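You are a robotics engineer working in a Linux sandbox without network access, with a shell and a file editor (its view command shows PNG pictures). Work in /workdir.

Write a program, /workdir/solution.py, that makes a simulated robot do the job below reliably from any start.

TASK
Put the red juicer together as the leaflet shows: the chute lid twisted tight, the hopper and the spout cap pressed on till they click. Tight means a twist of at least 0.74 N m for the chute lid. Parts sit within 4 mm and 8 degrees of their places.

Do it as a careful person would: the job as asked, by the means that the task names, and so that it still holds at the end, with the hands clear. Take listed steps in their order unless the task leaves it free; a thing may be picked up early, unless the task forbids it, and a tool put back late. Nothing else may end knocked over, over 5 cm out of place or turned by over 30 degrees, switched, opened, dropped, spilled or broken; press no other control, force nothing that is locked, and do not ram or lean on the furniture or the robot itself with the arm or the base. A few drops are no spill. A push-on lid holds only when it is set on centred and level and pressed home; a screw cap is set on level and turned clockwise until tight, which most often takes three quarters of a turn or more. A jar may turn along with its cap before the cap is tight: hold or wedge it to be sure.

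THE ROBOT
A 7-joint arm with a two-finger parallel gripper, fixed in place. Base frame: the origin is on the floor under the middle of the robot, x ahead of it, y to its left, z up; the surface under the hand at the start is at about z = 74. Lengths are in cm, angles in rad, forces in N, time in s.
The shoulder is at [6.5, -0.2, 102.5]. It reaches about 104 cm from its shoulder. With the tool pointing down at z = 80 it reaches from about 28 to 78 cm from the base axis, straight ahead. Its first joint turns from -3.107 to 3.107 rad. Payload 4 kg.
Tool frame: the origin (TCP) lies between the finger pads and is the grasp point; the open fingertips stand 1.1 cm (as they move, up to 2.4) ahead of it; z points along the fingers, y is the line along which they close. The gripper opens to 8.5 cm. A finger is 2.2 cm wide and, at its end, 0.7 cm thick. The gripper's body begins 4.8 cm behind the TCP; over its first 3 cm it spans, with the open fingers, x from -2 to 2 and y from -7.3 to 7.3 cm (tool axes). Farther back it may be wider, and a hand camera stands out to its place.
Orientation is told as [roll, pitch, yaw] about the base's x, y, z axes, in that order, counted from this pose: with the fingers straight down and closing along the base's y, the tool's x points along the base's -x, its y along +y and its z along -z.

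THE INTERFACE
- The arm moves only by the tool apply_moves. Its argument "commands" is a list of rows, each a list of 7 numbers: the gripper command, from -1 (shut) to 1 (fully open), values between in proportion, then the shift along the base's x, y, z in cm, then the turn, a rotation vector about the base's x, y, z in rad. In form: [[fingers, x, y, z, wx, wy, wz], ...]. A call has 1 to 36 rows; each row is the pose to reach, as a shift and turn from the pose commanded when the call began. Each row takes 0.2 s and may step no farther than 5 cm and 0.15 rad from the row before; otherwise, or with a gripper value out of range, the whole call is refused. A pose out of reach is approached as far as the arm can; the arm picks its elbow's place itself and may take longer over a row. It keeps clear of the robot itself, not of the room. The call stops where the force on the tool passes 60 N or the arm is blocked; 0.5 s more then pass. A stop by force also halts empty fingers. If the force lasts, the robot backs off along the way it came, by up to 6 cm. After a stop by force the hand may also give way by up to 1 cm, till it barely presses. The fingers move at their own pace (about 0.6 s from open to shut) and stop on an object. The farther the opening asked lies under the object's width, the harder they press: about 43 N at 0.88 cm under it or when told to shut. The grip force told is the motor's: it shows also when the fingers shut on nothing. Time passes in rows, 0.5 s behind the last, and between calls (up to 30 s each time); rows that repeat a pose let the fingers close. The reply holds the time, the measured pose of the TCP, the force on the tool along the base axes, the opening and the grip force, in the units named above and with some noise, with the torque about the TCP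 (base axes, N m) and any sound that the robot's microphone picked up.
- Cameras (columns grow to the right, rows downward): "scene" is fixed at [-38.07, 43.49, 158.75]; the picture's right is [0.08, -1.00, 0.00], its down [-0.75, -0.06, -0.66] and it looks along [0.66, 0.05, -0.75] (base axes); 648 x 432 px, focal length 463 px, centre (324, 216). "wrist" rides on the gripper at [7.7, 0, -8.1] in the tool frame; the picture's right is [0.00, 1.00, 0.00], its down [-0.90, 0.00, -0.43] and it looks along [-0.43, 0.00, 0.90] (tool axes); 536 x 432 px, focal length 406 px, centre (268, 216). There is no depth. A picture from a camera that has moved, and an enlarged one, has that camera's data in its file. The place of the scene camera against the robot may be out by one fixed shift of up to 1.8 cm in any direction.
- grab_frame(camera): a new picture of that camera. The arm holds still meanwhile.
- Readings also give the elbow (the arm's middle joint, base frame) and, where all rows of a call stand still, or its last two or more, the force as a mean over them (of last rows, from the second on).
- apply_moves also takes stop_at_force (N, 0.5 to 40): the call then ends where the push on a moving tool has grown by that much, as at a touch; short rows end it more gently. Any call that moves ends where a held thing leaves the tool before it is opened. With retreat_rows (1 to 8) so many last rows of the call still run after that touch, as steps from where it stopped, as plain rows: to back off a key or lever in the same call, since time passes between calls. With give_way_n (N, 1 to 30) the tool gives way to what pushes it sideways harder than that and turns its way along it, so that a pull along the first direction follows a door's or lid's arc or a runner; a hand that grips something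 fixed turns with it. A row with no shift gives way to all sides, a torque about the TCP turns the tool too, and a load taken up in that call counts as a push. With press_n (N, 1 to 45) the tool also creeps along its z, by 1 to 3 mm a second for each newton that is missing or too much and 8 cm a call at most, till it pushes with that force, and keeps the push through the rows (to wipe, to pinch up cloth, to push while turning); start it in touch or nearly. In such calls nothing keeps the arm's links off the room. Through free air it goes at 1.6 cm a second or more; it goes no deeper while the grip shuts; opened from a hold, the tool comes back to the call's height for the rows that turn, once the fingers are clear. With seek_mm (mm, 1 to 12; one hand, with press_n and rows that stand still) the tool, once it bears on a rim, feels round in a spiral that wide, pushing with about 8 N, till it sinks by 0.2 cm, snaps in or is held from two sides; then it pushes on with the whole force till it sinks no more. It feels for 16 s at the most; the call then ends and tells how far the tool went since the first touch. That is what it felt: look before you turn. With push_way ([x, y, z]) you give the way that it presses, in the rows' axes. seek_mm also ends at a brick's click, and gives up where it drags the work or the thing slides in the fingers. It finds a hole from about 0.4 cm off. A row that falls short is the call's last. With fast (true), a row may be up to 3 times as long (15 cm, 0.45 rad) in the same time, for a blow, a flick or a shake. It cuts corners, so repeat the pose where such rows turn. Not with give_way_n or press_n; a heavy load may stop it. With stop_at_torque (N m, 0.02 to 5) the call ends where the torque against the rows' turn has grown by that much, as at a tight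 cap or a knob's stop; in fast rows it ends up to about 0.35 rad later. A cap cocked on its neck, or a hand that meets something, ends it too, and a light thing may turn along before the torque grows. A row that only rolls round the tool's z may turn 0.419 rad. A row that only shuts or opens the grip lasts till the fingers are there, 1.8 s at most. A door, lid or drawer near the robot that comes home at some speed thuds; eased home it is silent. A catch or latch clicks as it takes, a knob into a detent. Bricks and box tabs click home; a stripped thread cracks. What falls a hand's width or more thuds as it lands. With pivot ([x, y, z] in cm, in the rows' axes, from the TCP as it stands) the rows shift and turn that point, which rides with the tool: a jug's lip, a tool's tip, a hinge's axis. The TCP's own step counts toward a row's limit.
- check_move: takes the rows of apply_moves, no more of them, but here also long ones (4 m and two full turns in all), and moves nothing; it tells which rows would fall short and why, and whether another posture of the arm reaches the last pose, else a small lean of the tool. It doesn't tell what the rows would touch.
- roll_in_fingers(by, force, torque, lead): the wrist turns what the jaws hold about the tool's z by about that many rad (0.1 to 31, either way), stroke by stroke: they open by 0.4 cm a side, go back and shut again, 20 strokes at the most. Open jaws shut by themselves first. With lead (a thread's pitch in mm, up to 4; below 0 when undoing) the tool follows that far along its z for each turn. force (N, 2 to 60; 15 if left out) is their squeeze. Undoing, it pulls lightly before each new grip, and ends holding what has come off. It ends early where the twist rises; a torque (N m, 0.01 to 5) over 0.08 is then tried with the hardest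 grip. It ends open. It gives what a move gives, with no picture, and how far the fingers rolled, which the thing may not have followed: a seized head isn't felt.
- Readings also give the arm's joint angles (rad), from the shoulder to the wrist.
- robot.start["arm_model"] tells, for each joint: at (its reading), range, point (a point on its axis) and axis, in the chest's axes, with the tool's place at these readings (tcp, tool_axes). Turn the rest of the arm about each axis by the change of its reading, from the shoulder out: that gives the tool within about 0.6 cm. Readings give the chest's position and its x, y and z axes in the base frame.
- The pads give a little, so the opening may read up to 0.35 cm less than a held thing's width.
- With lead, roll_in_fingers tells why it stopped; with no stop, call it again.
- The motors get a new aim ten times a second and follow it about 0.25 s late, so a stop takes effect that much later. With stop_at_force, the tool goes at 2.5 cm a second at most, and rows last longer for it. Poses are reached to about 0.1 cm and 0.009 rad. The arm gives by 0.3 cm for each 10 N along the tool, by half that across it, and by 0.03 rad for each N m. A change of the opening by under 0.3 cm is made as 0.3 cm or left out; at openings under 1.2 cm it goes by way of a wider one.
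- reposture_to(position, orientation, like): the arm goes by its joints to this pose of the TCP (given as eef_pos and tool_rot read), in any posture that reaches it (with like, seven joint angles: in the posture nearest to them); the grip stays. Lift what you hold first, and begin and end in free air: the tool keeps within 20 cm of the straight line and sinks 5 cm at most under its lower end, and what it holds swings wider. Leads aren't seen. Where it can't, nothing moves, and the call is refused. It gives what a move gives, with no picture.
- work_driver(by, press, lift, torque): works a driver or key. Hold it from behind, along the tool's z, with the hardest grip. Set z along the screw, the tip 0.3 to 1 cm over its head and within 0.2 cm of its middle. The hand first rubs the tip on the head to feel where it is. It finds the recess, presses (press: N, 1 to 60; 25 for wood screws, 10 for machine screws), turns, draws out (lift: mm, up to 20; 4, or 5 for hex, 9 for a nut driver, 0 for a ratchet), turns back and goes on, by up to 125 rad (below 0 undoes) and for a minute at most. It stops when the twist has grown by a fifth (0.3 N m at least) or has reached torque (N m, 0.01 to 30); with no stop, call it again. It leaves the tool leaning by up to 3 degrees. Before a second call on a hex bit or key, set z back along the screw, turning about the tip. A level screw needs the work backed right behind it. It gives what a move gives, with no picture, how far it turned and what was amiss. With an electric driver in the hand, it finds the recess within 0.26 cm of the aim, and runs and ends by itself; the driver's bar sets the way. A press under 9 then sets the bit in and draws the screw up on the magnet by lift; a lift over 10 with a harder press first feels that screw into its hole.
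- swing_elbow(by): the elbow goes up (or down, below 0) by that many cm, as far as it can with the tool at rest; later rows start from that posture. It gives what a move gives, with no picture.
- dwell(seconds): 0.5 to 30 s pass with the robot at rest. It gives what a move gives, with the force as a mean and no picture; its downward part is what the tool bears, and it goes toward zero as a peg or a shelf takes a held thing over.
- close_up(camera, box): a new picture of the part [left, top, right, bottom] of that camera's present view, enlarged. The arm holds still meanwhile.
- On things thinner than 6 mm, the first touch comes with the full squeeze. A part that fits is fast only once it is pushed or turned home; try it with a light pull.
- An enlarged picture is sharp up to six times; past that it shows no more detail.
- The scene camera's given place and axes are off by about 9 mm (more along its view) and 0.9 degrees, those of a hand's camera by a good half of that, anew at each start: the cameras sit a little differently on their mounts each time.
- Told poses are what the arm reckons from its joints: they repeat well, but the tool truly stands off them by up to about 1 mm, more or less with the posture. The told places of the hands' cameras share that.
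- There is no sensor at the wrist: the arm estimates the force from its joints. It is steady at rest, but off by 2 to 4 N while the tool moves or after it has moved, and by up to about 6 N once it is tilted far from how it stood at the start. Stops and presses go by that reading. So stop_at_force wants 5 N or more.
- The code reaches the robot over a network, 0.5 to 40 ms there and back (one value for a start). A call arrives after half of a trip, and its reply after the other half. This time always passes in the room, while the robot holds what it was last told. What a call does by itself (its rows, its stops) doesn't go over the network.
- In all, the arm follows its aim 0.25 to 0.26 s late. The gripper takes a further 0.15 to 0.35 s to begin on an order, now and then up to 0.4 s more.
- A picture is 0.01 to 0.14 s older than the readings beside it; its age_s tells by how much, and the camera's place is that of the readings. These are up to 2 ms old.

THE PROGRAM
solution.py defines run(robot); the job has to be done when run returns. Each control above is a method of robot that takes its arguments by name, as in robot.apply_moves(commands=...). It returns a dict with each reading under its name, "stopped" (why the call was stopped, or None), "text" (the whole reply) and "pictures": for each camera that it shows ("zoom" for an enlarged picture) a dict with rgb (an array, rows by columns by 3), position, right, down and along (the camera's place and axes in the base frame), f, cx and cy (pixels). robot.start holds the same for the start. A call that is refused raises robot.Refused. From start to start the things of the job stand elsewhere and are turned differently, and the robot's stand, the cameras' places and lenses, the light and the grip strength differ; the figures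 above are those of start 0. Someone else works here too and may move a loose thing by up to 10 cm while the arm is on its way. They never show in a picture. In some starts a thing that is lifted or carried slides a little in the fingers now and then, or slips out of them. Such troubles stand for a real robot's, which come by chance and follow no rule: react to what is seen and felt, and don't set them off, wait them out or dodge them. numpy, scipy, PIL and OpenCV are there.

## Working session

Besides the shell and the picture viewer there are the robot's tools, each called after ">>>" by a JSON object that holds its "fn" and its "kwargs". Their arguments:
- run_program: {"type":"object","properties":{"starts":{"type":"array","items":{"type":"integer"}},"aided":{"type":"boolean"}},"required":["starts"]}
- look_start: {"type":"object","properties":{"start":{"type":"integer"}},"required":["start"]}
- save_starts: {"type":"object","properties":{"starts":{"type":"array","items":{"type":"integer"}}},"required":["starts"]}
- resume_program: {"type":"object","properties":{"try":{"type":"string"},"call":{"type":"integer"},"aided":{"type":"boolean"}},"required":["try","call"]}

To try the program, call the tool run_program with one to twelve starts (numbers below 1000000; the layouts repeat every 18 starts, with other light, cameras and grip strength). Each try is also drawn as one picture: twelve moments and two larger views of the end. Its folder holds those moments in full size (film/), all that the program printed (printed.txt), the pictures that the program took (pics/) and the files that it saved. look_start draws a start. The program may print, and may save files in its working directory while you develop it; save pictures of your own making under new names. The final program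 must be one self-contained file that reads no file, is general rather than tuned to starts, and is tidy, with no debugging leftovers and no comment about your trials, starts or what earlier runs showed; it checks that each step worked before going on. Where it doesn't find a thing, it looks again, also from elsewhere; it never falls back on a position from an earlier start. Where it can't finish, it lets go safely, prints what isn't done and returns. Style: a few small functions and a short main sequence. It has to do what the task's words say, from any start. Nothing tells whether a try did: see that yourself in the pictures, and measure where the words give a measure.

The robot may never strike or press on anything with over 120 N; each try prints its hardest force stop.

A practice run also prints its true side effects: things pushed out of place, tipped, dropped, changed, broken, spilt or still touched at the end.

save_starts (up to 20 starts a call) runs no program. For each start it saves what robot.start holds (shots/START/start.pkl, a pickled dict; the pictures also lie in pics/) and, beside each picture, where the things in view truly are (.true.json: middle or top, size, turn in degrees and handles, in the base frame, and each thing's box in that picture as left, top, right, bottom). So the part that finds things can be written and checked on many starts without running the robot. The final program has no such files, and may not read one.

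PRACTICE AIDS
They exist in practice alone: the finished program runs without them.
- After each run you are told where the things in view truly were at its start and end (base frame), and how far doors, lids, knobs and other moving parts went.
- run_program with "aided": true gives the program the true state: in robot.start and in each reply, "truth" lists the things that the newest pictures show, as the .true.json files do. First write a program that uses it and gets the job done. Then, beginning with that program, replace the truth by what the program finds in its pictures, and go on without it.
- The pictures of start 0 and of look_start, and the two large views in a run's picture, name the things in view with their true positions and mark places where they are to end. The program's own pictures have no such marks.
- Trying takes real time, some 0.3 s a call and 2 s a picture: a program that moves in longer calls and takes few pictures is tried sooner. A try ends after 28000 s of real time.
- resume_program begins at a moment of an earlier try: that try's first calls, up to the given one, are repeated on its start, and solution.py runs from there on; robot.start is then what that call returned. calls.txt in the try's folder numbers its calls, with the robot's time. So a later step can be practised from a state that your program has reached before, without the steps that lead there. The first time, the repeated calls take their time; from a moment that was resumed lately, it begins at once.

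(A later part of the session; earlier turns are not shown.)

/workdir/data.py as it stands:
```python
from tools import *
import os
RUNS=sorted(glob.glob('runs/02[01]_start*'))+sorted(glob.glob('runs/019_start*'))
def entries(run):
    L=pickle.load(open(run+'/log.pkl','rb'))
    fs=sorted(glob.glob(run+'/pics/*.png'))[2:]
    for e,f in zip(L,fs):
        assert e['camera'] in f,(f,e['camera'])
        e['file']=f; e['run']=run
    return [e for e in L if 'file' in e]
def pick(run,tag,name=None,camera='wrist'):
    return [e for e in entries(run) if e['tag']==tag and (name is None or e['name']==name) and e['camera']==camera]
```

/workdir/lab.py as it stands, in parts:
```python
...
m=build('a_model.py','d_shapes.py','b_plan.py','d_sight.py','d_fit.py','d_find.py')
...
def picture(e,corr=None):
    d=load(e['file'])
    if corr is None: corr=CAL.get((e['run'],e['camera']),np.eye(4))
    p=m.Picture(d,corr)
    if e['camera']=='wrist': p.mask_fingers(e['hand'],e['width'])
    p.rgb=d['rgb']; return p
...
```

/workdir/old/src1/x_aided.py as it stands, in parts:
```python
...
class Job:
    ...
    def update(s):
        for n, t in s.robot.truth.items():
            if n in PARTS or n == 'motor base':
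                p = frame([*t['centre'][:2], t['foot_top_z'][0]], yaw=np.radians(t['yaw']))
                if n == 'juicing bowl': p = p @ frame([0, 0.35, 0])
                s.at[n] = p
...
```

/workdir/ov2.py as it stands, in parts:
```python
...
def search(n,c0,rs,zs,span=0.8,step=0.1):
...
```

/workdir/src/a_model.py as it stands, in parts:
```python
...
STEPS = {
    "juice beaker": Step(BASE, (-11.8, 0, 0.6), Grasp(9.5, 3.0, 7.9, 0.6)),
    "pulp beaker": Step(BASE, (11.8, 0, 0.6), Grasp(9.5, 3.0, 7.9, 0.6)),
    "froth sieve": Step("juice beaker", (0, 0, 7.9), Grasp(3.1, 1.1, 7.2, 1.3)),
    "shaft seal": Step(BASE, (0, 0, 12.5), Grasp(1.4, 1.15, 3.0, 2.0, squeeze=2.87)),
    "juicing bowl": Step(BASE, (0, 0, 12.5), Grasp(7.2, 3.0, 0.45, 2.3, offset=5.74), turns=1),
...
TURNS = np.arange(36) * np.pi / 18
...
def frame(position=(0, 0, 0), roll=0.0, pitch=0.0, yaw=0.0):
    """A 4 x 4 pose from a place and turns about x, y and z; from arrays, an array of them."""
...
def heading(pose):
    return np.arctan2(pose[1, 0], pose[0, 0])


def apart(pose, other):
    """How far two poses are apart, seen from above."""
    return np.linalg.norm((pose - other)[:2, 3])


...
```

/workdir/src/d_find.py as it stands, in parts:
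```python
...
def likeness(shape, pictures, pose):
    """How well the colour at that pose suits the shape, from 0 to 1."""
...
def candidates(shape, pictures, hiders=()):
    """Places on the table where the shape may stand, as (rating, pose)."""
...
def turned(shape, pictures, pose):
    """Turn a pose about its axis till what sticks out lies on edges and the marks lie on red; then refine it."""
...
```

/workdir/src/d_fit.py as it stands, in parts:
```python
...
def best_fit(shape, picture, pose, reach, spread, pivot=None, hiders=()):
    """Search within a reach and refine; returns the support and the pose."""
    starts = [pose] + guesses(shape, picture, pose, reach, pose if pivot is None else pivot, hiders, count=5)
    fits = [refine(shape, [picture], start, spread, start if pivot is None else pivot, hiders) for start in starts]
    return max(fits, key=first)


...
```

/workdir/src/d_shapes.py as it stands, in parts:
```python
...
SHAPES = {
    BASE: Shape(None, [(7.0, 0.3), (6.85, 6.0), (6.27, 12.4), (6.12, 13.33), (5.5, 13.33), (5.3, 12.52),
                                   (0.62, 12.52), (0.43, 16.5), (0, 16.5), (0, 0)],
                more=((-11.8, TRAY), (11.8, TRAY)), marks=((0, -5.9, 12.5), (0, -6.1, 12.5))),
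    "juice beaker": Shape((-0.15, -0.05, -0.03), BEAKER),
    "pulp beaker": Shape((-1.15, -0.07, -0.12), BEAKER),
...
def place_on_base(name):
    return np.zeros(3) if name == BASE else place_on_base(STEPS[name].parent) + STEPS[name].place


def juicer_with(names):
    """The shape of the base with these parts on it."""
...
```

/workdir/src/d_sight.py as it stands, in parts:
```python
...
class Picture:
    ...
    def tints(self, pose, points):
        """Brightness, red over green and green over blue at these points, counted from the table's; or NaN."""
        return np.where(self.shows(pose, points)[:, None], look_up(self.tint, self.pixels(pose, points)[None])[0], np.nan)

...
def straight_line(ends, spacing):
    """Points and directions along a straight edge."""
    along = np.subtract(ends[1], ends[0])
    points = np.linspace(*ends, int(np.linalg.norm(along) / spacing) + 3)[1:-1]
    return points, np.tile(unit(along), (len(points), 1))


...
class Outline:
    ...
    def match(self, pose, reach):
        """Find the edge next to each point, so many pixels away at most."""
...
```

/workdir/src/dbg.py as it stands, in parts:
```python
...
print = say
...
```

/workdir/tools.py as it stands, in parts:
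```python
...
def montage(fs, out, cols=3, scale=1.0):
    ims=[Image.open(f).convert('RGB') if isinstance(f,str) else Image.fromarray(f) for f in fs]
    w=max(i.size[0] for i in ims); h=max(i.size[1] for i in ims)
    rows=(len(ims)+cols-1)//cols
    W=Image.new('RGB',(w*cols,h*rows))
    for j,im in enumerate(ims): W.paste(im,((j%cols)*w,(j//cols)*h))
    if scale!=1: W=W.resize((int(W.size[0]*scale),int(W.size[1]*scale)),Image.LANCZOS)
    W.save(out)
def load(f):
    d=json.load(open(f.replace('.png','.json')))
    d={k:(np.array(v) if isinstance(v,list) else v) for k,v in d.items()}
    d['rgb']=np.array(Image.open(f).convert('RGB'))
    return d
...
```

```bash
cd /workdir && export OMP_NUM_THREADS=1 OPENBLAS_NUM_THREADS=1 && cat > t14.py <<'E'
import pickle, numpy as np
R=pickle.load(open('t13.pkl','rb'))
for frac in (0.15,0.3,0.45):
  for npts in (40,60,100):
    rows=[x for x in R if x[3]>frac*x[4] and x[3]>npts and x[7]<0.45]
    s=np.array([x[5] for x in rows]); mv=np.array([x[6] for x in rows])
    d=np.array([x[10] for x in R if x[8]>frac*x[9] and x[8]>npts])
    print(frac,npts,len(rows),'q',np.quantile(s,[0,.01,.03,.1]).round(2),'fa',(s<.125).sum(),(mv>.45).sum(),'| displaced',len(d),np.quantile(d,[.5,.9,.99]).round(2))
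rows=[x for x in R if x[3]>0.3*x[4] and x[3]>60]
for x in sorted(rows,key=lambda x:x[5])[:25]: print(*x[:5],'s %.2f moved %.2f err %.2f'%x[5:8])
print()
for x in sorted(rows,key=lambda x:-x[6])[:15]: print(*x[:5],'s %.2f moved %.2f err %.2f'%x[5:8])
E
python t14.py
```

```text
0.15 40 580 q [0.18 0.23 0.27 0.34] fa 0 2 | displaced 478 [0.01 0.06 0.12]
0.15 60 522 q [0.18 0.23 0.27 0.34] fa 0 2 | displaced 442 [0.01 0.06 0.12]
0.15 100 380 q [0.18 0.23 0.25 0.33] fa 0 2 | displaced 354 [0.01 0.06 0.11]
0.3 40 366 q [0.2  0.29 0.33 0.38] fa 0 1 | displaced 325 [0.01 0.06 0.11]
0.3 60 336 q [0.2  0.31 0.33 0.4 ] fa 0 1 | displaced 305 [0.01 0.06 0.11]
0.3 100 245 q [0.2  0.28 0.33 0.4 ] fa 0 1 | displaced 248 [0.01 0.05 0.11]
0.45 40 233 q [0.2  0.27 0.32 0.36] fa 0 1 | displaced 217 [0.01 0.06 0.11]
0.45 60 210 q [0.2  0.26 0.32 0.38] fa 0 1 | displaced 203 [0.01 0.06 0.11]
0.45 100 156 q [0.2  0.25 0.31 0.41] fa 0 1 | displaced 169 [0.01 0.05 0.11]
024_start58 45 motor base 263 787 s 0.01 moved 0.36 err 9.30
023_start43 364 feed hopper 102 221 s 0.20 moved 0.62 err 0.28
023_start48 339 feed hopper 120 215 s 0.23 moved 0.32 err 0.03
024_start53 247 feed hopper 113 216 s 0.26 moved 0.16 err 0.15
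024_start51 271 feed hopper 113 220 s 0.30 moved 0.14 err 0.08
023_start47 364 feed hopper 150 209 s 0.31 moved 0.12 err 0.06
023_start42 250 feed hopper 159 218 s 0.32 moved 0.12 err 0.05
024_start55 271 feed hopper 109 220 s 0.32 moved 0.39 err 0.07
023_start46 413 feed hopper 120 221 s 0.33 moved 0.18 err 0.01
024_start46 248 feed hopper 121 224 s 0.33 moved 0.10 err 0.04
024_start38 294 feed hopper 149 214 s 0.33 moved 0.10 err 0.01
024_start49 243 feed hopper 94 218 s 0.33 moved 0.22 err 0.12
024_start57 267 food pusher 73 93 s 0.34 moved 0.08 err 0.10
023_start48 201 cone strainer 144 350 s 0.34 moved 0.10 err 0.05
022_start39 240 food pusher 61 92 s 0.34 moved 0.15 err 0.07
024_start51 271 food pusher 64 96 s 0.34 moved 0.08 err 0.09
023_start41 252 feed hopper 100 219 s 0.34 moved 0.20 err 0.01
023_start44 261 feed hopper 119 220 s 0.35 moved 0.07 err 0.07
023_start49 478 feed hopper 95 218 s 0.35 moved 0.27 err 0.16
024_start53 247 food pusher 78 97 s 0.35 moved 0.04 err 0.07
023_start42 246 food pusher 83 89 s 0.36 moved 0.02 err 0.10
023_start45 261 feed hopper 125 217 s 0.36 moved 0.06 err 0.08
024_start58 280 food pusher 69 87 s 0.37 moved 0.15 err 0.08
022_start39 220 feed hopper 108 345 s 0.37 moved 0.04 err 0.15
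024_start38 292 food pusher 65 85 s 0.37 moved 0.04 err 0.08

023_start43 364 feed hopper 102 221 s 0.20 moved 0.62 err 0.28
024_start55 269 food pusher 87 87 s 0.47 moved 0.45 err 0.03
024_start49 118 wiper cage 217 547 s 0.59 moved 0.41 err 0.33
023_start43 359 feed hopper 165 201 s 0.66 moved 0.40 err 0.28
024_start49 115 wiper cage 330 470 s 0.66 moved 0.39 err 0.33
024_start55 271 feed hopper 109 220 s 0.32 moved 0.39 err 0.07
024_start55 269 feed hopper 163 199 s 0.60 moved 0.37 err 0.07
024_start58 45 motor base 263 787 s 0.01 moved 0.36 err 9.30
023_start43 184 chute lid 144 406 s 0.58 moved 0.34 err 0.12
024_start49 223 food pusher 87 201 s 0.60 moved 0.33 err 0.06
024_start55 165 wiper cage 468 1227 s 0.79 moved 0.32 err 0.19
023_start48 339 feed hopper 120 215 s 0.23 moved 0.32 err 0.03
024_start55 71 chute lid 144 293 s 0.51 moved 0.31 err 0.10
023_start43 323 chute lid 130 287 s 0.56 moved 0.31 err 0.12
024_start55 160 wiper cage 398 744 s 0.77 moved 0.30 err 0.19
```

```bash
cd /workdir && export OMP_NUM_THREADS=1 OPENBLAS_NUM_THREADS=1 && cat > t15.py <<'E'
from lab import *
E=entries('runs/024_start55')
es=[e for e in E if 'find_again' in e['tag'] and e['name']=='food pusher'][:6]
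P=[picture(e,e['correction']) for e in es]
fitted=es[0]['fitted']; base=es[0]['at'][m.BASE]
shape=m.juicer_with(fitted)
places=sorted(m.candidates(shape,P),key=m.first,reverse=True)[:2]
for marks in (shape.marks,()):
    shape.marks=marks
    for s,pose in places:
        r,q=m.turned(shape,P,pose)
        print(len(marks),'%.2f %.2f'%(s,r),(q-base)[:2,3].round(2),np.degrees(m.heading(q)-m.heading(base)).round(1))
E
time python t15.py; sed -n 452,470p runs/024_start55/log.txt | cut -c1-260; grep -n "shaft seal t" -A45 runs/024_start52/log.txt | cut -c1-240 | head -80
```

```text
2 0.39 0.18 [ 0.13 -0.08] 141.2
2 0.06 0.03 [-4.48 39.01] 224.1
0 0.39 0.37 [ 0.12 -0.08] -0.1
0 0.06 0.05 [-4.51 38.98] -38.3
===== food pusher t 500.3 cpu 176
 #315 apply 16 [44.28, 15.27, 93.49] [0.002, 0.11, -2.281] F [0.1, 0.0, -0.2] T [0.11, 0.03, 0.19] w 5.5 0.1 q 0.4 0.3 0.0 1.9 -0.1 0.9 0.6 
 #316 apply 1 [44.09, 15.35, 93.34] [-0.003, 0.101, -2.283] F [-0.3, -1.8, -0.3] T [0.36, -0.14, 0.07] w 5.5 0.0 q 0.4 0.3 0.0 1.9 -0.1 0.9 0.6 
 #317 apply 1 [44.21, 15.36, 93.45] [0.004, 0.108, -2.281] F [-0.2, -0.7, -0.4] T [0.05, -0.01, 0.01] w 5.57 0.0 q 0.4 0.3 0.0 1.9 -0.1 0.9 0.6 
 #318 picture 81 set_in grasp locate look
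   fit food pusher 0.57 miss [ 0.06 -0.02  0.07] yaw 0 tilt 0
 #319 apply 3 [44.66, 15.73, 88.01] [-0.002, 0.101, -2.283] F [-0.3, -1.0, 0.7] T [0.23, -0.01, 0.07] w 5.5 0.1 q 0.4 0.4 0.0 1.9 -0.1 0.7 0.6 
 #320 apply 1 [44.65, 15.71, 88.14] [0.0, 0.103, -2.283] F [0.1, -0.9, 0.3] T [0.15, -0.08, 0.15] w 5.57 0.0 q 0.4 0.4 0.0 1.9 -0.1 0.7 0.6 
 #321 picture 82 set_in grasp locate look
   fit food pusher 0.61 miss [0.08 0.   0.06] yaw 0 tilt 0
 #322 apply 8 8 [44.95, 16.03, 84.51] [0.005, 0.108, -2.274] F [-0.7, 0.1, 0.5] T [0.07, -0.22, 0.15] w 5.5 0.1 q 0.4 0.5 0.0 2.0 -0.1 0.6 0.6 
 #323 apply 3 [44.94, 16.04, 84.51] [0.005, 0.108, -2.274] F [-0.7, 0.2, 0.6] T [0.05, -0.22, 0.15] w 3.01 37.7 q 0.4 0.5 0.0 2.0 -0.1 0.6 0.6 ['mean force: [-0.66, 0.15, 0.64]']
 #324 apply 3 [44.95, 16.02, 86.56] [0.005, 0.108, -2.274] F [0.9, -1.3, -0.4] T [0.16, -0.06, -0.18] w 3.01 37.7 q 0.4 0.4 0.0 2.0 -0.1 0.6 0.6 
 #325 picture 83 fit set_in grip look
   fit food pusher 0.63 miss [0.06 0.04 0.13] yaw 0 tilt 0
 #326 apply 18 [36.04, 30.91, 96.64] [0.002, 0.108, -2.25] F [0.4, 0.0, 0.3] T [0.2, -0.21, 0.01] w 0.0 27.0 q 0.8 0.3 0.0 1.8 -0.0 1.0 0.1 ['stopped in row 8: the held thing left the tool; the commanded pose is now the measured one']
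Trying again: the part has slipped out of the fingers.
 #327 apply 3 [36.02, 30.92, 96.67] [0.0, 0.108, -2.25] F [0.1, -0.5, 0.0] T [0.31, -0.24, 0.06] w 4.19 0.1 q 0.8 0.3 0.0 1.8 -0.0 1.0 0.1 ['mean force: [0.14, -0.43, 0.01]']
 #328 apply 7 [35.54, 30.33, 107.02] [0.0, 0.108, -2.25] F [0.6, 0.1, -0.7] T [0.18, 0.03, -0.19] w 4.19 0.1 q 0.8 0.2 -0.0 1.6 -0.0 1.3 0.1 
143:===== shaft seal t 161.2 cpu 91
144- #96 apply 16 [68.3, 42.77, 84.97] [-0.002, 0.417, -2.359] F [0.1, -0.7, 0.8] T [-0.06, -0.09, 0.09] w 5.04 0.1 q 0.5 1.0 -0.1 1.0 0.0 0.7 0.2 
145- #97 picture 29 set_in grasp locate look
146-   fit shaft seal 0.78 miss [ 0.1  -0.04  0.  ] yaw 0 tilt 0
147- #98 apply 3 [70.37, 44.73, 78.54] [-0.004, 0.42, -2.366] F [-0.2, -1.0, 0.2] T [0.22, -0.02, 0.17] w 5.04 0.0 q 0.5 1.1 -0.1 0.9 0.0 0.7 0.2 
148- #99 picture 30 set_in grasp locate look
149-   fit shaft seal 0.77 miss [ 0.08 -0.03  0.  ] yaw 0 tilt 0
150- #100 apply 4 8 [70.97, 45.46, 76.71] [0.005, 0.423, -2.354] F [0.6, -1.0, 1.2] T [-0.04, -0.04, 0.09] w 5.04 0.0 q 0.5 1.2 -0.1 0.9 0.0 0.7 0.2 
151- #101 apply 3 [70.92, 45.35, 76.7] [0.005, 0.423, -2.354] F [0.0, -0.2, 0.6] T [-0.16, -0.1, 0.22] w 3.12 4.7 q 0.5 1.2 -0.1 0.9 0.0 0.7 0.2 ['mean force: [0.1, -0.28, 0.49]']
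152- #102 apply 3 [70.93, 45.36, 78.75] [0.005, 0.423, -2.354] F [0.5, -1.2, -1.0] T [0.2, 0.01, 0.07] w 3.12 5.1 q 0.5 1.1 -0.1 0.9 0.0 0.7 0.2 
153- #103 picture 31 fit set_in grip look
154-   fit shaft seal 0.70 miss [ 0.08 -0.05 -0.06] yaw 0 tilt 0
155- #104 apply 15 [62.12, 45.69, 85.04] [0.007, 0.424, -2.354] F [0.5, -0.1, -0.7] T [-0.13, -0.06, 0.19] w 2.93 0.1 q 0.6 0.9 -0.1 1.2 0.1 0.6 0.1 ['stopped in row 4: the held thing left the tool; the commanded pose is now the measured on
156- #105 apply 12 [27.64, 47.37, 94.89] [0.004, 0.421, -2.346] F [-0.3, 0.5, 0.7] T [-0.12, -0.06, 0.11] w 2.93 0.0 q 1.4 0.4 0.2 1.8 0.2 0.6 -0.6 
157- #106 picture 32 fit set_in grip look
158-   fit shaft seal 0.13 miss [-40.29   1.27  18.97] yaw 0 tilt 0
159-   fit shaft seal 0.29 miss [-40.1    1.41  14.74] yaw 0 tilt 0
160-Trying again: the shaft seal does not sit right in the fingers.
161- #107 apply 15 [71.0, 45.37, 79.19] [-0.007, 0.412, -2.358] F [-0.3, 0.1, 0.7] T [-0.27, -0.04, 0.13] w 2.93 0.2 q 0.5 1.1 -0.1 0.8 0.1 0.8 0.2 
162- #108 apply 1 [71.03, 45.3, 79.27] [0.002, 0.426, -2.365] F [0.5, -0.4, -0.1] T [-0.01, 0.05, 0.1] w 2.93 0.0 q 0.5 1.1 -0.1 0.9 0.1 0.7 0.2 
163- #109 apply 1 [70.94, 45.36, 79.29] [0.006, 0.417, -2.363] F [0.4, -0.6, 0.9] T [0.02, 0.11, 0.2] w 2.93 0.0 q 0.5 1.1 -0.1 0.9 0.1 0.7 0.2 
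164- #110 apply 11 6 [71.01, 45.42, 77.96] [0.003, 0.424, -2.363] F [-1.0, -0.2, 1.5] T [-0.19, 0.05, -0.01] w 2.93 0.5 q 0.5 1.2 -0.1 0.9 0.1 0.7 0.2 ["stopped in row 8: the force on the tool changed by as much as was asked; the commanded 
165- #111 apply 3 [70.99, 45.33, 77.97] [0.007, 0.415, -2.363] F [-0.9, -0.7, -1.1] T [-0.03, -0.15, 0.0] w 4.24 0.0 q 0.5 1.2 -0.1 0.9 0.1 0.7 0.2 ['mean force: [-0.97, -0.43, -0.56]']
166- #112 apply 6 [68.93, 43.34, 85.99] [-0.002, 0.419, -2.358] F [0.4, -0.6, -1.3] T [0.22, 0.26, 0.07] w 4.24 0.1 q 0.5 1.0 -0.2 1.0 0.1 0.8 0.2 
167- #113 apply 14 [48.64, 25.31, 109.42] [0.002, 0.401, -2.611] F [0.0, -1.5, -1.0] T [0.04, -0.19, 0.05] w 8.51 0.1 q 0.5 0.2 -0.1 1.6 0.0 1.0 -0.0 
168- #114 apply 1 [48.68, 25.17, 109.33] [0.002, 0.401, -2.609] F [0.1, -1.2, 0.1] T [-0.12, 0.05, 0.07] w 8.51 0.1 q 0.5 0.2 -0.1 1.6 0.0 1.0 -0.0 
169- #115 apply 1 [48.59, 25.25, 109.44] [0.002, 0.401, -2.609] F [0.6, 0.4, -0.5] T [-0.25, 0.21, -0.05] w 8.51 0.1 q 0.5 0.2 -0.1 1.6 0.0 1.0 -0.0 
170- #116 apply 1 [48.67, 25.2, 109.34] [-0.007, 0.396, -2.604] F [-0.1, -1.0, 1.1] T [0.09, 0.09, -0.07] w 8.51 0.2 q 0.5 0.2 -0.1 1.6 0.0 1.0 0.0 
171- #117 picture 33 find_again views_round view look
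172- #118 apply 7 [64.09, 40.88, 109.36] [0.007, 0.396, -2.534] F [-0.8, -0.1, -0.9] T [-0.15, -0.08, -0.05] w 8.51 0.0 q 0.6 0.7 -0.1 0.7 0.1 1.3 -0.0 
173- #119 apply 1 [64.22, 40.76, 109.4] [0.001, 0.405, -2.529] F [1.0, 0.8, -1.0] T [0.02, 0.2, 0.14] w 8.51 0.1 q 0.6 0.7 -0.1 0.7 0.1 1.3 -0.0 
174- #120 apply 1 [64.03, 40.81, 109.33] [-0.007, 0.4, -2.532] F [0.9, 0.0, 0.5] T [0.2, 0.27, 0.17] w 8.51 0.0 q 0.6 0.7 -0.1 0.7 0.0 1.3 -0.0 
175- #121 apply 1 [64.12, 40.79, 109.37] [0.007, 0.396, -2.527] F [0.0, -0.9, -0.7] T [0.1, -0.03, -0.02] w 8.51 0.0 q 0.6 0.7 -0.1 0.7 0.1 1.3 -0.0 
176- #122 picture 34 find_again views_round view look
177- #123 apply 9 [41.14, 60.6, 109.39] [-0.002, 0.397, -2.1] F [1.5, -0.6, -0.2] T [-0.12, 0.2, 0.07] w 8.51 0.1 q 1.0 0.7 -0.2 0.8 0.1 1.3 -0.1 
178- #124 picture 35 find_again views_round view look
179- #125 apply 8 [18.55, 75.03, 108.43] [0.0, 0.6, -1.733] F [0.3, 1.5, 0.9] T [-0.31, 0.05, 0.06] w 8.51 0.0 q 1.3 0.7 -0.2 0.9 0.2 1.0 -0.1 
180- #126 apply 1 [18.36, 75.11, 108.22] [-0.004, 0.6, -1.733] F [-0.1, 0.4, -0.9] T [0.11, -0.1, -0.04] w 8.51 0.0 q 1.3 0.7 -0.2 0.9 0.2 1.0 -0.1 
181- #127 apply 1 [18.61, 75.1, 108.34] [-0.002, 0.6, -1.742] F [0.6, 1.4, 0.7] T [-0.39, 0.08, 0.08] w 8.51 0.1 q 1.3 0.7 -0.2 0.9 0.2 1.0 -0.1 
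182- #128 apply 1 [18.38, 75.1, 108.32] [-0.002, 0.6, -1.742] F [1.2, 0.4, -0.7] T [-0.1, 0.09, 0.3] w 8.51 0.0 q 1.3 0.7 -0.2 0.9 0.2 1.0 -0.1 
183- #129 picture 36 find_again views_round view look
184- #130 apply 5 [5.86, 67.61, 109.35] [0.007, 0.407, -1.567] F [1.5, 0.5, 0.5] T [-0.18, 0.3, 0.12] w 8.51 0.1 q 1.4 0.6 -0.3 0.9 0.2 1.2 -0.1 
185- #131 apply 1 [6.09, 67.7, 109.39] [0.002, 0.4, -1.569] F [-0.2, 0.1, 1.1] T [-0.16, -0.03, -0.04] w 8.51 0.1 q 1.4 0.6 -0.3 0.9 0.2 1.2 -0.1 
186- #132 apply 1 [5.91, 67.66, 109.38] [0.002, 0.4, -1.569] F [0.8, 0.5, -0.1] T [-0.1, 0.23, -0.1] w 8.51 0.1 q 1.4 0.6 -0.3 0.9 0.2 1.2 -0.1 
187- #133 picture 37 find_again views_round view look
188- #134 apply 9 [27.22, 46.12, 109.38] [-0.009, 0.401, -2.005] F [0.3, -0.7, 0.2] T [0.01, 0.0, 0.15] w 8.51 0.0 q 1.0 0.2 -0.2 1.6 0.0 1.0 -0.0 
real	1m53.107s
user	1m58.683s
sys	0m4.878s
```

```bash
cd /workdir && for r in runs/024_*; do echo $r; awk '/===== shaft seal/{f=1} /===== juicing bowl/{f=0} f' $r/log.txt | grep -E " w (2\.[5-9]|3\.[0-3])" | sed -E 's/.*#([0-9]+) .* w ([0-9.]+) ([0-9.]+) .*/\2:\3/' | tr '\n' ' '; echo; done; grep -h MOVED runs/02*/printed.txt
```

```text
runs/024_start38
3.07:5.0 3.07:4.8 3.07:5.0 3.07:4.9 3.07:5.6 3.07:5.3 3.07:4.9 3.07:5.2 3.07:5.5 3.17:8.1 3.17:8.2 
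runs/024_start46
3.08:7.3 3.08:6.9 3.08:7.2 3.21:13.7 3.21:13.5 
runs/024_start49
3.08:5.4 3.08:5.0 3.08:5.6 3.17:11.8 3.17:11.5 
runs/024_start50
2.97:3.8 2.97:3.8 2.97:4.2 3.05:7.1 3.05:6.7 
runs/024_start51
3.02:5.6 3.02:4.8 3.02:5.1 3.13:7.4 3.13:7.4 
runs/024_start52
3.12:4.7 3.12:5.1 2.93:0.1 2.93:0.0 2.93:0.2 2.93:0.0 2.93:0.0 2.93:0.5 2.96:4.1 3.0:0.0 2.96:3.8 3.04:5.1 3.04:5.2 3.04:5.6 3.04:5.5 
runs/024_start53
3.08:7.3 3.08:7.8 3.08:7.4 3.08:7.0 3.08:7.8 3.21:11.7 3.21:11.3 
runs/024_start54
2.84:0.1 3.0:5.9 3.0:5.4 3.08:9.0 3.08:9.3 
runs/024_start55
3.04:5.3 3.04:6.0 3.01:5.2 3.14:9.1 3.14:8.8 
runs/024_start56

runs/024_start57
3.08:6.8 3.08:6.8 3.08:6.8 3.2:10.2 3.16:10.4 
runs/024_start58
3.04:6.4 3.04:6.1 3.04:6.0 3.12:8.5 3.12:8.6 
   MOVED juicing bowl [25.8, 39.6, 90.1] -> [25.3, 40.2, 91.6] -45.0 16 at trouble spout cap
   MOVED juicing bowl [25.3, 40.2, 91.6] -> [25.9, 39.6, 90.1] -45.0 0 at search spout cap
   MOVED spout cap [19.7, 54.7, 90.6] -> [19.3, 54.4, 90.6] 44.0 0 at placed chute lid
   MOVED spout cap [48.0, 24.7, 90.6] -> [48.7, 24.7, 90.6] 132.0 0 at twist chute lid
   MOVED spout cap [16.6, 45.7, 90.6] -> [17.0, 46.0, 90.5] 73.0 0 at twist chute lid
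   MOVED spout cap [17.0, 46.0, 90.5] -> [16.5, 45.7, 90.6] 75.0 0 at placed chute lid
   MOVED spout cap [29.3, 43.7, 90.6] -> [29.8, 44.0, 90.6] 93.0 0 at twist chute lid
   MOVED spout cap [33.6, 41.3, 90.6] -> [33.2, 40.9, 90.6] -144.0 0 at placed chute lid
   MOVED juicing bowl [36.4, 36.1, 90.1] -> [35.2, 37.2, 92.5] -46.0 28 at trouble spout cap
   MOVED juicing bowl [35.2, 37.2, 92.5] -> [36.5, 36.1, 90.1] -45.0 0 at search spout cap
   MOVED juicing bowl [22.7, 37.6, 90.1] -> [22.3, 38.1, 92.0] -45.0 21 at trouble spout cap
   MOVED juicing bowl [22.3, 38.1, 92.0] -> [23.5, 37.0, 91.4] -45.0 5 at search spout cap
   MOVED froth sieve [64.5, 29.5, 75.5] -> [61.8, 35.2, 75.5] -1.0 0 at near froth sieve
   MOVED spout cap [31.4, 46.6, 90.6] -> [31.8, 46.9, 90.5] 163.0 0 at twist chute lid
   MOVED spout cap [31.8, 46.9, 90.5] -> [31.3, 46.6, 90.6] 166.0 0 at placed chute lid
   MOVED spout cap [36.3, 43.6, 90.6] -> [36.8, 44.0, 90.6] -46.0 0 at twist chute lid
   MOVED motor base [33.0, 46.9, 82.2] -> [37.4, 43.2, 82.2] -44.0 0 at hover juice beaker
   MOVED pulp beaker [50.3, 52.8, 78.8] -> [46.9, 57.6, 78.8] 69.0 0 at hover pulp beaker
   MOVED motor base [40.5, 33.6, 82.2] -> [38.1, 36.9, 82.2] -45.0 0 at juice beaker 48
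   MOVED screw auger [67.7, 9.1, 78.4] -> [60.9, 16.3, 78.4] 86.0 0 at froth sieve 76
   MOVED motor base [40.5, 33.6, 82.2] -> [49.8, 34.9, 82.2] -46.0 0 at juice beaker 45
```

```bash
cd /workdir && cat > t16.py <<'E'
import pickle,glob,re
for r in sorted(glob.glob('runs/0[12]*_start*')):
    try: txt=open(r+'/log.txt').read(); L=pickle.load(open(r+'/log.pkl','rb'))
    except Exception as e: continue
    name=None
    for line in txt.split('\n'):
        if line.startswith('====='): name=' '.join(line.split()[1:3])
        if 'left the tool' in line and line.startswith(' #'):
            n=int(re.match(r' #(\d+)',line)[1]); z=re.search(r'\[([^]]*)\]',line)[1]; w=re.search(r' w (\S+ \S+)',line)[1]
            after=[e['truth'][name] for e in L if e.get('call',0)>n and name in e['truth']][:3]
            print(r[5:],name,n,z,'w',w,[(t['centre'],t['tilt']) for t in after[-1:]])
E
python t16.py
```

```text
021_start11 feed hopper 303 37.45, 43.37, 108.52 w 4.75 0.1 [([37.5, 43.3, 104.7], 0)]
021_start12 feed hopper 302 30.92, 39.51, 109.05 w 4.76 0.1 [([31.0, 39.4, 104.7], 0)]
021_start14 shaft seal 104 74.59, -5.99, 76.44 w 3.0 1.7 [([45.8, 20.5, 92.7], 0)]
021_start14 feed hopper 313 45.7, 20.29, 108.68 w 4.69 0.0 [([45.8, 20.3, 104.7], 0)]
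021_start16 feed hopper 318 28.12, 47.78, 108.48 w 4.77 0.2 [([28.1, 47.8, 104.7], 0)]
021_start17 feed hopper 320 33.18, 32.85, 108.72 w 4.72 0.1 [([33.1, 32.8, 104.7], 0)]
021_start18 pulp beaker 63 35.81, 34.26, 96.87 w 0.08 2.3 [([39.0, 42.1, 78.8], 0)]
021_start18 screw auger 252 38.19, 44.69, 96.75 w 0.0 29.1 [([39.4, 42.9, 78.4], 0)]
021_start18 feed hopper 370 26.13, 39.77, 109.18 w 4.72 0.0 [([26.1, 39.8, 104.7], 0)]
021_start21 feed hopper 315 26.11, 46.82, 109.21 w 4.76 0.1 [([26.1, 46.8, 104.7], 0)]
021_start23 feed hopper 315 36.51, 36.32, 109.08 w 4.75 0.1 [([36.5, 36.3, 104.7], 0)]
021_start23 food pusher 328 46.76, 26.36, 103.42 w 0.0 30.5 [([50.0, 23.7, 79.6], 1)]
021_start25 feed hopper 320 22.93, 37.64, 108.53 w 4.75 0.0 [([23.0, 37.6, 104.7], 0)]
021_start28 feed hopper 312 40.18, 32.84, 108.73 w 4.68 0.0 [([40.2, 32.8, 104.7], 0)]
021_start31 feed hopper 330 48.29, 14.53, 108.79 w 4.76 0.2 [([48.4, 14.4, 104.7], 0)]
021_start35 cone strainer 201 44.96, 37.61, 101.35 w 0.0 22.1 [([39.3, 46.0, 76.8], 180)]
022_start36 shaft seal 98 51.21, 39.25, 77.11 w 3.04 4.0 [([51.3, 39.4, 74.7], 0)]
022_start36 shaft seal 135 51.31, 39.26, 78.45 w 2.99 0.7 [([51.4, 39.4, 74.7], 0)]
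022_start36 feed hopper 362 25.95, 39.68, 109.28 w 4.51 0.0 [([26.0, 39.8, 104.7], 0)]
022_start39 feed hopper 285 25.74, 46.8, 109.09 w 4.68 0.1 [([25.9, 46.8, 104.7], 0)]
023_start37 chute lid 221 25.83, 47.42, 108.86 w 0.0 23.7 [([-596.7, 753.2, -6001.1], 101)]
023_start40 cone strainer 253 36.22, 57.96, 83.03 w 0.0 25.6 [([33.2, 60.8, 76.8], 0)]
023_start40 feed hopper 387 38.26, 36.96, 108.65 w 4.75 0.1 [([38.1, 37.0, 104.7], 0)]
023_start41 feed hopper 299 36.59, 36.23, 109.2 w 4.74 0.1 [([36.5, 36.2, 104.7], 0)]
023_start42 feed hopper 297 36.74, 36.19, 108.86 w 4.74 0.1 [([36.6, 36.2, 104.7], 0)]
023_start43 feed hopper 413 22.98, 37.65, 108.73 w 4.71 0.0 [([22.8, 37.6, 104.7], 0)]
023_start44 feed hopper 323 38.71, 39.02, 106.62 w 4.08 0.0 [([38.7, 39.1, 104.7], 0)]
023_start45 feed hopper 323 43.59, 36.33, 109.03 w 4.68 0.1 [([43.6, 36.3, 104.7], 0)]
023_start46 feed hopper 461 39.99, 32.98, 108.77 w 4.67 0.0 [([40.0, 33.1, 104.7], 0)]
023_start47 feed hopper 412 32.93, 46.84, 108.96 w 4.76 0.1 [([33.0, 46.8, 104.7], 0)]
023_start48 feed hopper 383 31.27, 39.26, 108.92 w 4.44 0.1 [([31.1, 39.3, 104.7], 0)]
023_start49 feed hopper 523 48.32, 14.36, 109.31 w 4.72 0.0 [([48.4, 14.4, 104.7], 0)]
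024_start38 screw auger 220 65.41, 37.64, 86.04 w 0.0 24.7 [([71.6, 30.1, 77.5], 75)]
024_start38 feed hopper 339 34.98, 42.32, 108.61 w 4.77 0.0 [([35.1, 42.4, 104.7], 0)]
024_start46 feed hopper 297 40.17, 32.63, 108.45 w 4.64 0.0 [([40.2, 32.7, 104.7], 0)]
024_start49 feed hopper 285 48.33, 14.49, 109.25 w 4.72 0.1 [([48.2, 14.4, 104.7], 0)]
024_start50 feed hopper 333 45.92, 20.4, 108.86 w 4.68 0.0 [([45.9, 20.4, 104.7], 0)]
024_start51 feed hopper 315 24.03, 38.37, 109.13 w 4.72 0.0 [([23.9, 38.3, 104.7], 0)]
024_start52 shaft seal 104 62.12, 45.69, 85.04 w 2.93 0.1 [([68.2, 46.4, 74.7], 0)]
024_start52 feed hopper 331 28.04, 47.85, 109.13 w 4.71 0.0 [([28.0, 47.9, 104.7], 0)]
024_start53 feed hopper 292 33.07, 32.65, 108.53 w 4.72 0.1 [([33.0, 32.7, 104.7], 0)]
024_start54 shaft seal 107 51.19, 39.28, 76.5 w 2.84 0.1 [([25.9, 39.8, 87.2], 0)]
024_start54 feed hopper 297 34.92, 21.58, 81.82 w 0.0 33.4 [([38.9, 19.0, 76.2], 0)]
024_start54 feed hopper 336 25.8, 39.91, 108.92 w 4.76 0.7 [([25.9, 39.9, 104.7], 0)]
024_start55 feed hopper 312 26.57, 46.77, 108.24 w 4.32 0.0 [([26.4, 46.8, 104.7], 0)]
024_start55 food pusher 326 36.04, 30.91, 96.64 w 0.0 27.0 [([38.6, 26.7, 79.6], 0)]
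024_start57 feed hopper 328 26.17, 46.76, 109.22 w 4.67 0.0 [([26.0, 46.8, 104.7], 0)]
024_start58 feed hopper 342 49.98, 34.74, 108.0 w 4.76 0.1 [([49.9, 34.8, 104.7], 0)]
```

```bash
cd /workdir && cat runs/024_start38/printed.txt; python - <<'E'
import pickle
L=pickle.load(open('runs/024_start38/log.pkl','rb'))
for e in L:
    t=e['truth'].get('screw auger')
    if t and e['call']>205: print(e['call'],t['centre'],t['tilt'])
E
```

```text
Trying again: the part has slipped out of the fingers.
The juicer is put together.
208 [80.7, 35.3, 78.4] 0
213 [80.7, 35.3, 78.4] 0
215 [80.7, 35.3, 78.4] 0
219 [80.7, 35.4, 80.5] 0
226 [71.6, 30.1, 77.5] 75
228 [71.6, 30.1, 77.5] 75
232 [71.6, 30.1, 77.5] 75
235 [71.6, 30.1, 77.5] 75
237 [71.6, 30.1, 77.5] 75
241 [71.6, 30.1, 77.5] 75
245 [71.6, 30.1, 77.5] 75
250 [71.6, 30.1, 77.5] 75
255 [71.6, 30.1, 77.5] 75
260 [71.6, 30.1, 77.5] 75
265 [71.6, 30.1, 77.5] 75
267 [71.6, 30.1, 77.5] 75
269 [71.6, 30.1, 77.5] 75
271 [71.6, 30.1, 77.5] 75
274 [71.6, 30.1, 77.5] 75
278 [71.6, 30.1, 77.5] 75
282 [71.6, 30.1, 77.5] 75
290 [71.6, 30.1, 77.5] 75
292 [71.6, 30.1, 77.5] 75
294 [71.6, 30.1, 77.5] 75
317 [71.6, 30.1, 77.5] 75
321 [71.6, 30.1, 77.5] 75
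323 [71.6, 30.1, 77.5] 75
327 [71.6, 30.1, 77.5] 75
329 [71.6, 30.1, 77.5] 75
334 [71.6, 30.1, 77.5] 75
341 [71.6, 30.1, 77.5] 75
344 [71.6, 30.1, 77.5] 75
346 [71.6, 30.1, 77.5] 75
350 [71.6, 30.1, 77.5] 75
352 [71.6, 30.1, 77.5] 75
358 [71.6, 30.1, 77.5] 75
```

```bash
cd /workdir && awk '/===== screw auger/{f=1} /===== chute lid/{f=0} f' runs/024_start38/log.txt | grep -v "^ #" ; export OMP_NUM_THREADS=1; cat > v.py <<'E'
from lab import *
E=entries('runs/024_start38')
es=[e for e in E if e['name']=='screw auger']
for e in es: print(e['call'],e['tag'][-3:])
montage([es[-1]['file'],es[3]['file'],es[4]['file'],es[9]['file']],'pics/a38.png',2)
E
python v.py; cat rel.py
```

```text
===== screw auger t 311.4 cpu 108
   fit screw auger 0.83 miss [0.05 0.01 0.04] yaw 0 tilt 0
   fit screw auger 0.74 miss [ 0.07 -0.01  0.05] yaw 0 tilt 0
   fit screw auger 0.79 miss [ 0.08 -0.1   0.07] yaw 0 tilt 0
Trying again: the part has slipped out of the fingers.
   juicer miss [ 0.05 -0.06  0.05] yaw -0 tilt 0
   part screw auger MISSING
   part chute lid 0.63 miss [ 0.03 -0.07  0.  ] yaw 0 tilt 0
   part feed hopper 0.58 miss [ 0.01 -0.    0.  ] yaw 0 tilt 0
   part food pusher 0.42 miss [ 0.08 -0.06  0.  ] yaw 0 tilt 0
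   juicer miss [ 0.05 -0.07  0.05] yaw -0 tilt 0
   part screw auger MISSING
   part chute lid 0.60 miss [ 0.02 -0.06  0.  ] yaw 0 tilt 0
   part feed hopper 0.60 miss [ 0.01 -0.01  0.  ] yaw 0 tilt 0
   part food pusher 0.47 miss [ 0.06 -0.05  0.  ] yaw 0 tilt 0
   fit screw auger 0.43 miss [-36.34  12.48  15.71] yaw 0 tilt 75
   fit motor base 0.51 miss [ 0.06 -0.09  0.07] yaw -0 tilt 0
213 ['grasp', 'locate', 'look']
215 ['grasp', 'locate', 'look']
219 ['set_in', 'grip', 'look']
226 ['views_round', 'view', 'look']
228 ['views_round', 'view', 'look']
232 ['views_round', 'view', 'look']
235 ['views_round', 'view', 'look']
237 ['views_round', 'view', 'look']
241 ['views_round', 'view', 'look']
245 ['views_round', 'view', 'look']
250 ['views_round', 'view', 'look']
255 ['views_round', 'view', 'look']
260 ['views_round', 'view', 'look']
265 ['views_round', 'view', 'look']
267 ['views_round', 'view', 'look']
269 ['verify', 'locate', 'look']
import pickle, sys, numpy as np
H={'juice beaker':(-11.8,74.6),'pulp beaker':(11.8,74.6),'froth sieve':(-11.8,82.5),'shaft seal':(0,86.5),'juicing bowl':(0,86.5),'spout cap':(-10.4,89.5),'wiper cage':(0,87.6),'cone strainer':(0,87.6),'screw auger':(0,88),'chute lid':(0,92.5),'feed hopper':(0,102.5),'food pusher':(0,97.1)}
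def rel(T,b):
    out={}
    a=np.radians(b['yaw']); R=np.array([[np.cos(a),np.sin(a)],[-np.sin(a),np.cos(a)]])
    for n,(x,z) in H.items():
        if n not in T: continue
        t=T[n]; c=np.array(t['centre'][:2],float)
        if n=='juicing bowl': y=np.radians(t['yaw']); c+=0.25*np.array([-np.sin(y),np.cos(y)])
        d=R@(c-b['centre'][:2])-(x,0); dz=t['centre'][2]-t['size'][2]/2-z
        if np.hypot(*d)<2.5: out[n]='%s %.1f,%.1f,%.1f t%d'%(n.split()[0][0]+n.split()[1][:3],d[0],d[1],dz,t['tilt'])+(' y%d'%((t['yaw']-b['yaw']+90)%180-90) if n in('juicing bowl','wiper cage') else '')
    return out
if __name__=='__main__':
  for r in sys.argv[1:]:
    L=pickle.load(open(r+'/log.pkl','rb')); b=None; print(r)
    for e in L:
        b=e['truth'].get('motor base',b)
        if e['tag']=='placed' and e['name'] in ('cone strainer','screw auger','food pusher'): print('  ',e['name'][:4],' | '.join(v for k,v in rel(e['truth'],b).items() if e['name']=='food pusher' or k in('shaft seal','juicing bowl','wiper cage','cone strainer','screw auger')))
```

View /workdir/pics/a38.png

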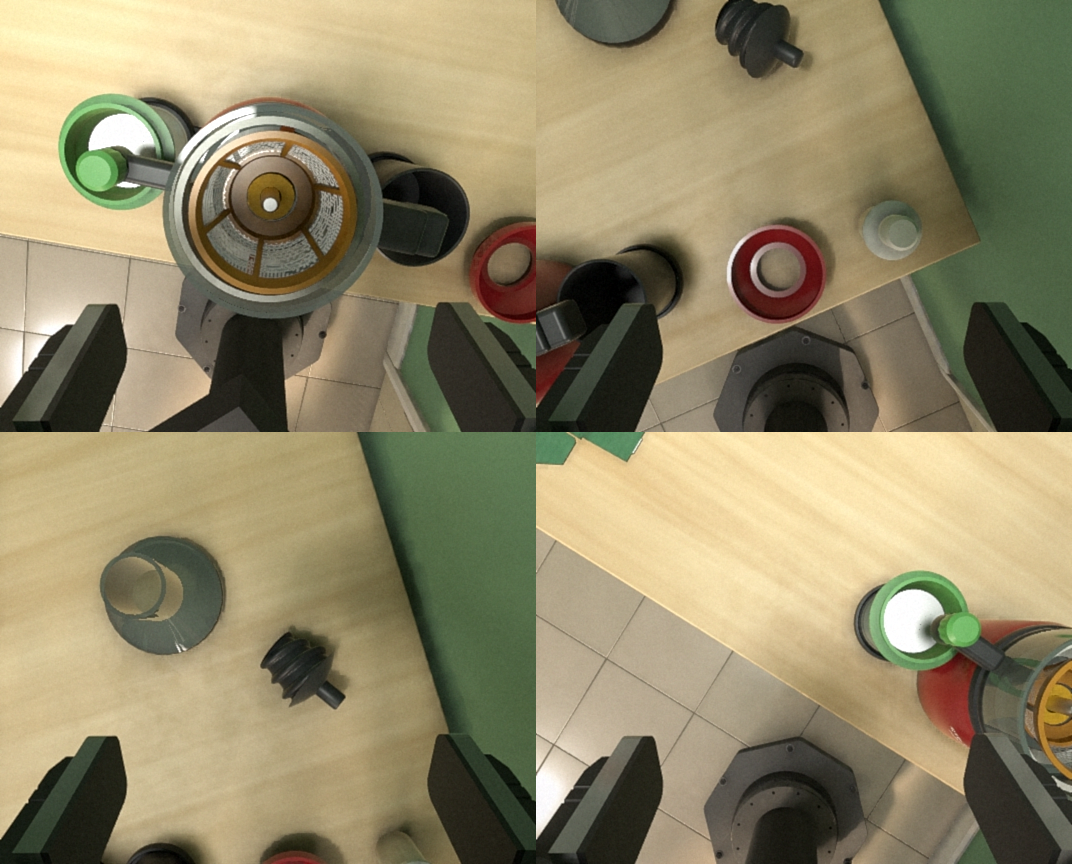

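```bash
cd /workdir && export OMP_NUM_THREADS=1 OPENBLAS_NUM_THREADS=1 && cat > t17.py <<'E'
from lab import *
from multiprocessing import Pool
N=list(m.STEPS)
def tint(shape,p,pose,hid):
    faces=np.array([(r*np.cos(a),r*np.sin(a),z) for ends in zip(shape.section,shape.section[1:]) for r,z in m.straight_line(ends,1.0)[0] for a in m.TURNS[::4]])
    t=p.tints(pose,faces); t=t[np.isfinite(t[:,0])]
    return np.median(t,0) if len(t) else np.full(3,np.nan)
def work(r):
    out=[]
    for e in entries(r):
        if 'verify' not in e['tag']: continue
        p=picture(e,e['correction']); at=e['at']; i=N.index(e['name'])
        if e['name'] not in at or 'find_again' in e['tag']: continue
        for j in range(i,len(N)):
            name=N[j]; par=m.STEPS[name].parent
            if j>i and (j>i+1): break
            seat=(at[par] if par==m.BASE or N.index(par)<=i else at[m.BASE]@m.frame(m.place_on_base(par)))@m.frame(m.STEPS[name].place)
            hid=[(m.juicer_with(N[:j]),at[m.BASE])]
            turn=0.06*(name==m.BOWL)
            s,f=m.best_fit(m.SHAPES[name],p,seat,(.5,.5,0,0,0,turn),(.3,.3,.05,0,0,turn),hiders=hid)
            out.append((r[5:],name,j==i,s,m.apart(f,seat),m.likeness(m.SHAPES[name],[p],f),*tint(m.SHAPES[name],p,f,hid)))
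    return out
if __name__=='__main__':
    with Pool(2) as P: R=sum(P.map(work,[r for r in sorted(glob.glob('runs/02[34]*')) if '56' not in r and '24_start38' not in r],1),[])
    pickle.dump(R,open('t17.pkl','wb'))
    for n in N:
        for real in (True,False):
            A=np.array([x[3:] for x in R if x[1]==n and x[2]==real])
            if len(A): print('%-14s'%n,int(real),len(A),'s',np.quantile(A[:,0],[0,.1,.5,.9,1]).round(2),'like',np.quantile(A[:,2],[0,.1,.5,.9,1]).round(2),'tint',np.nanmedian(A[:,3:],0).round(2))
E
time python t17.py
```

```text
juice beaker   1 22 s [0.5  0.62 0.69 0.75 0.75] like [0.69 0.71 0.8  0.89 0.96] tint [-0.45 -0.12 -0.12]
pulp beaker    1 22 s [0.64 0.7  0.76 0.81 0.93] like [0.76 0.81 0.91 0.98 0.99] tint [-1.32 -0.11 -0.18]
pulp beaker    0 22 s [0. 0. 0. 0. 0.] like [0.   0.   0.89 0.93 1.  ] tint [-1.08 -0.17 -0.16]
froth sieve    1 22 s [0.67 0.69 0.74 0.83 0.89] like [0.29 0.41 0.63 0.84 0.95] tint [-0.75 -0.24  0.06]
froth sieve    0 22 s [0. 0. 0. 0. 0.] like [0. 0. 0. 0. 0.] tint [nan nan nan]
shaft seal     1 22 s [0.52 0.54 0.6  0.69 0.72] like [0.37 0.64 0.79 0.86 0.92] tint [-0.82  0.07  0.53]
shaft seal     0 22 s [0.   0.   0.03 0.08 0.12] like [0. 0. 0. 0. 0.] tint [-1.11 -0.16 -0.16]
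juicing bowl   1 22 s [0.55 0.58 0.64 0.71 0.74] like [0.82 0.86 0.91 0.97 0.98] tint [-0.57 -0.13 -0.12]
juicing bowl   0 22 s [0.15 0.15 0.19 0.22 0.29] like [0.71 0.77 0.87 0.94 0.97] tint [-0.74 -0.09 -0.13]
spout cap      1 22 s [0.36 0.39 0.46 0.58 0.63] like [0.48 0.55 0.65 0.77 0.8 ] tint [-0.81 -0.52  0.31]
spout cap      0 22 s [0.   0.04 0.14 0.26 0.28] like [0.   0.08 0.27 0.38 0.8 ] tint [-0.41 -0.1  -0.12]
wiper cage     1 22 s [0.64 0.65 0.7  0.78 0.86] like [0.8  0.83 0.88 0.95 0.97] tint [-0.45 -0.12 -0.06]
wiper cage     0 22 s [0.14 0.15 0.19 0.28 0.39] like [0.42 0.45 0.71 0.8  0.93] tint [-0.69 -0.12 -0.12]
cone strainer  1 22 s [0.41 0.43 0.61 0.67 0.69] like [0.64 0.77 0.87 0.96 0.98] tint [-0.3   0.17  0.37]
cone strainer  0 22 s [0.15 0.15 0.18 0.21 0.22] like [0.15 0.18 0.25 0.33 0.35] tint [-0.65 -0.13 -0.08]
screw auger    1 22 s [0.43 0.46 0.55 0.63 0.67] like [0.87 0.88 0.96 0.98 0.98] tint [-1.13 -0.12 -0.13]
screw auger    0 22 s [0.19 0.21 0.25 0.35 0.4 ] like [0.44 0.48 0.6  0.69 0.74] tint [-0.5   0.01 -0.04]
chute lid      1 40 s [0.54 0.6  0.65 0.69 0.83] like [0.81 0.84 0.91 0.97 0.98] tint [-0.73 -0.14 -0.11]
chute lid      0 22 s [0.07 0.08 0.12 0.23 0.3 ] like [0.68 0.75 0.83 0.94 0.95] tint [-0.88 -0.08 -0.1 ]
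feed hopper    1 40 s [0.66 0.73 0.8  0.89 0.93] like [0.4  0.51 0.7  0.86 0.93] tint [-1.03  0.63 -0.17]
feed hopper    0 40 s [0.07 0.08 0.1  0.13 0.16] like [0.05 0.09 0.11 0.14 0.15] tint [-0.6  -0.08 -0.1 ]
food pusher    1 19 s [0.56 0.57 0.64 0.72 0.77] like [0.61 0.69 0.83 0.96 1.  ] tint [-0.47 -0.08 -0.1 ]
food pusher    0 40 s [0.13 0.18 0.24 0.31 0.35] like [0.13 0.23 0.39 0.59 0.65] tint [-0.96 -0.1  -0.13]/workdir/t17.py:29: RuntimeWarning: All-NaN slice encountered
  if len(A): print('%-14s'%n,int(real),len(A),'s',np.quantile(A[:,0],[0,.1,.5,.9,1]).round(2),'like',np.quantile(A[:,2],[0,.1,.5,.9,1]).round(2),'tint',np.nanmedian(A[:,3:],0).round(2))

real	0m53.364s
user	1m33.379s
sys	0m1.607s
```

```bash
cd /workdir && python - <<'E'
import pickle, numpy as np
R=pickle.load(open('t17.pkl','rb'))
for n in dict.fromkeys(x[1] for x in R):
    T=sorted(x[3]*x[5] for x in R if x[1]==n and x[2]); F=sorted(x[3]*x[5] for x in R if x[1]==n and not x[2])
    print('%-14s'%n,np.round(T[:3],2),np.round(F[-3:],2))
E
for r in runs/02[1-4]_*; do python - "$r" <<'E'
import pickle,sys,numpy as np
r=sys.argv[1]
try: L=pickle.load(open(r+'/log.pkl','rb'))
except Exception: sys.exit()
last={}
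for e in L: last.update(e['truth'])
b=last['motor base']['centre']
off=[n for n in ('shaft seal','juicing bowl','wiper cage','cone strainer','screw auger','chute lid','feed hopper','food pusher') if n in last and np.hypot(*np.subtract(last[n]['centre'],b)[:2])>1]
p=open(r+'/printed.txt').read()
if off and 'put together' in p: print(r,'claims success but',off)
E
done
```

```text
juice beaker   [0.43 0.47 0.47] []
pulp beaker    [0.56 0.58 0.59] [0. 0. 0.]
froth sieve    [0.21 0.27 0.28] [0. 0. 0.]
shaft seal     [0.2  0.3  0.36] [0. 0. 0.]
juicing bowl   [0.47 0.5  0.5 ] [0.18 0.21 0.28]
spout cap      [0.23 0.23 0.23] [0.05 0.07 0.1 ]
wiper cage     [0.53 0.54 0.55] [0.17 0.22 0.31]
cone strainer  [0.32 0.36 0.37] [0.06 0.06 0.07]
screw auger    [0.39 0.4  0.43] [0.2  0.21 0.25]
chute lid      [0.49 0.52 0.54] [0.21 0.21 0.24]
feed hopper    [0.32 0.34 0.37] [0.02 0.02 0.02]
food pusher    [0.39 0.4  0.41] [0.2  0.21 0.22]
runs/024_start38 claims success but ['screw auger']
```

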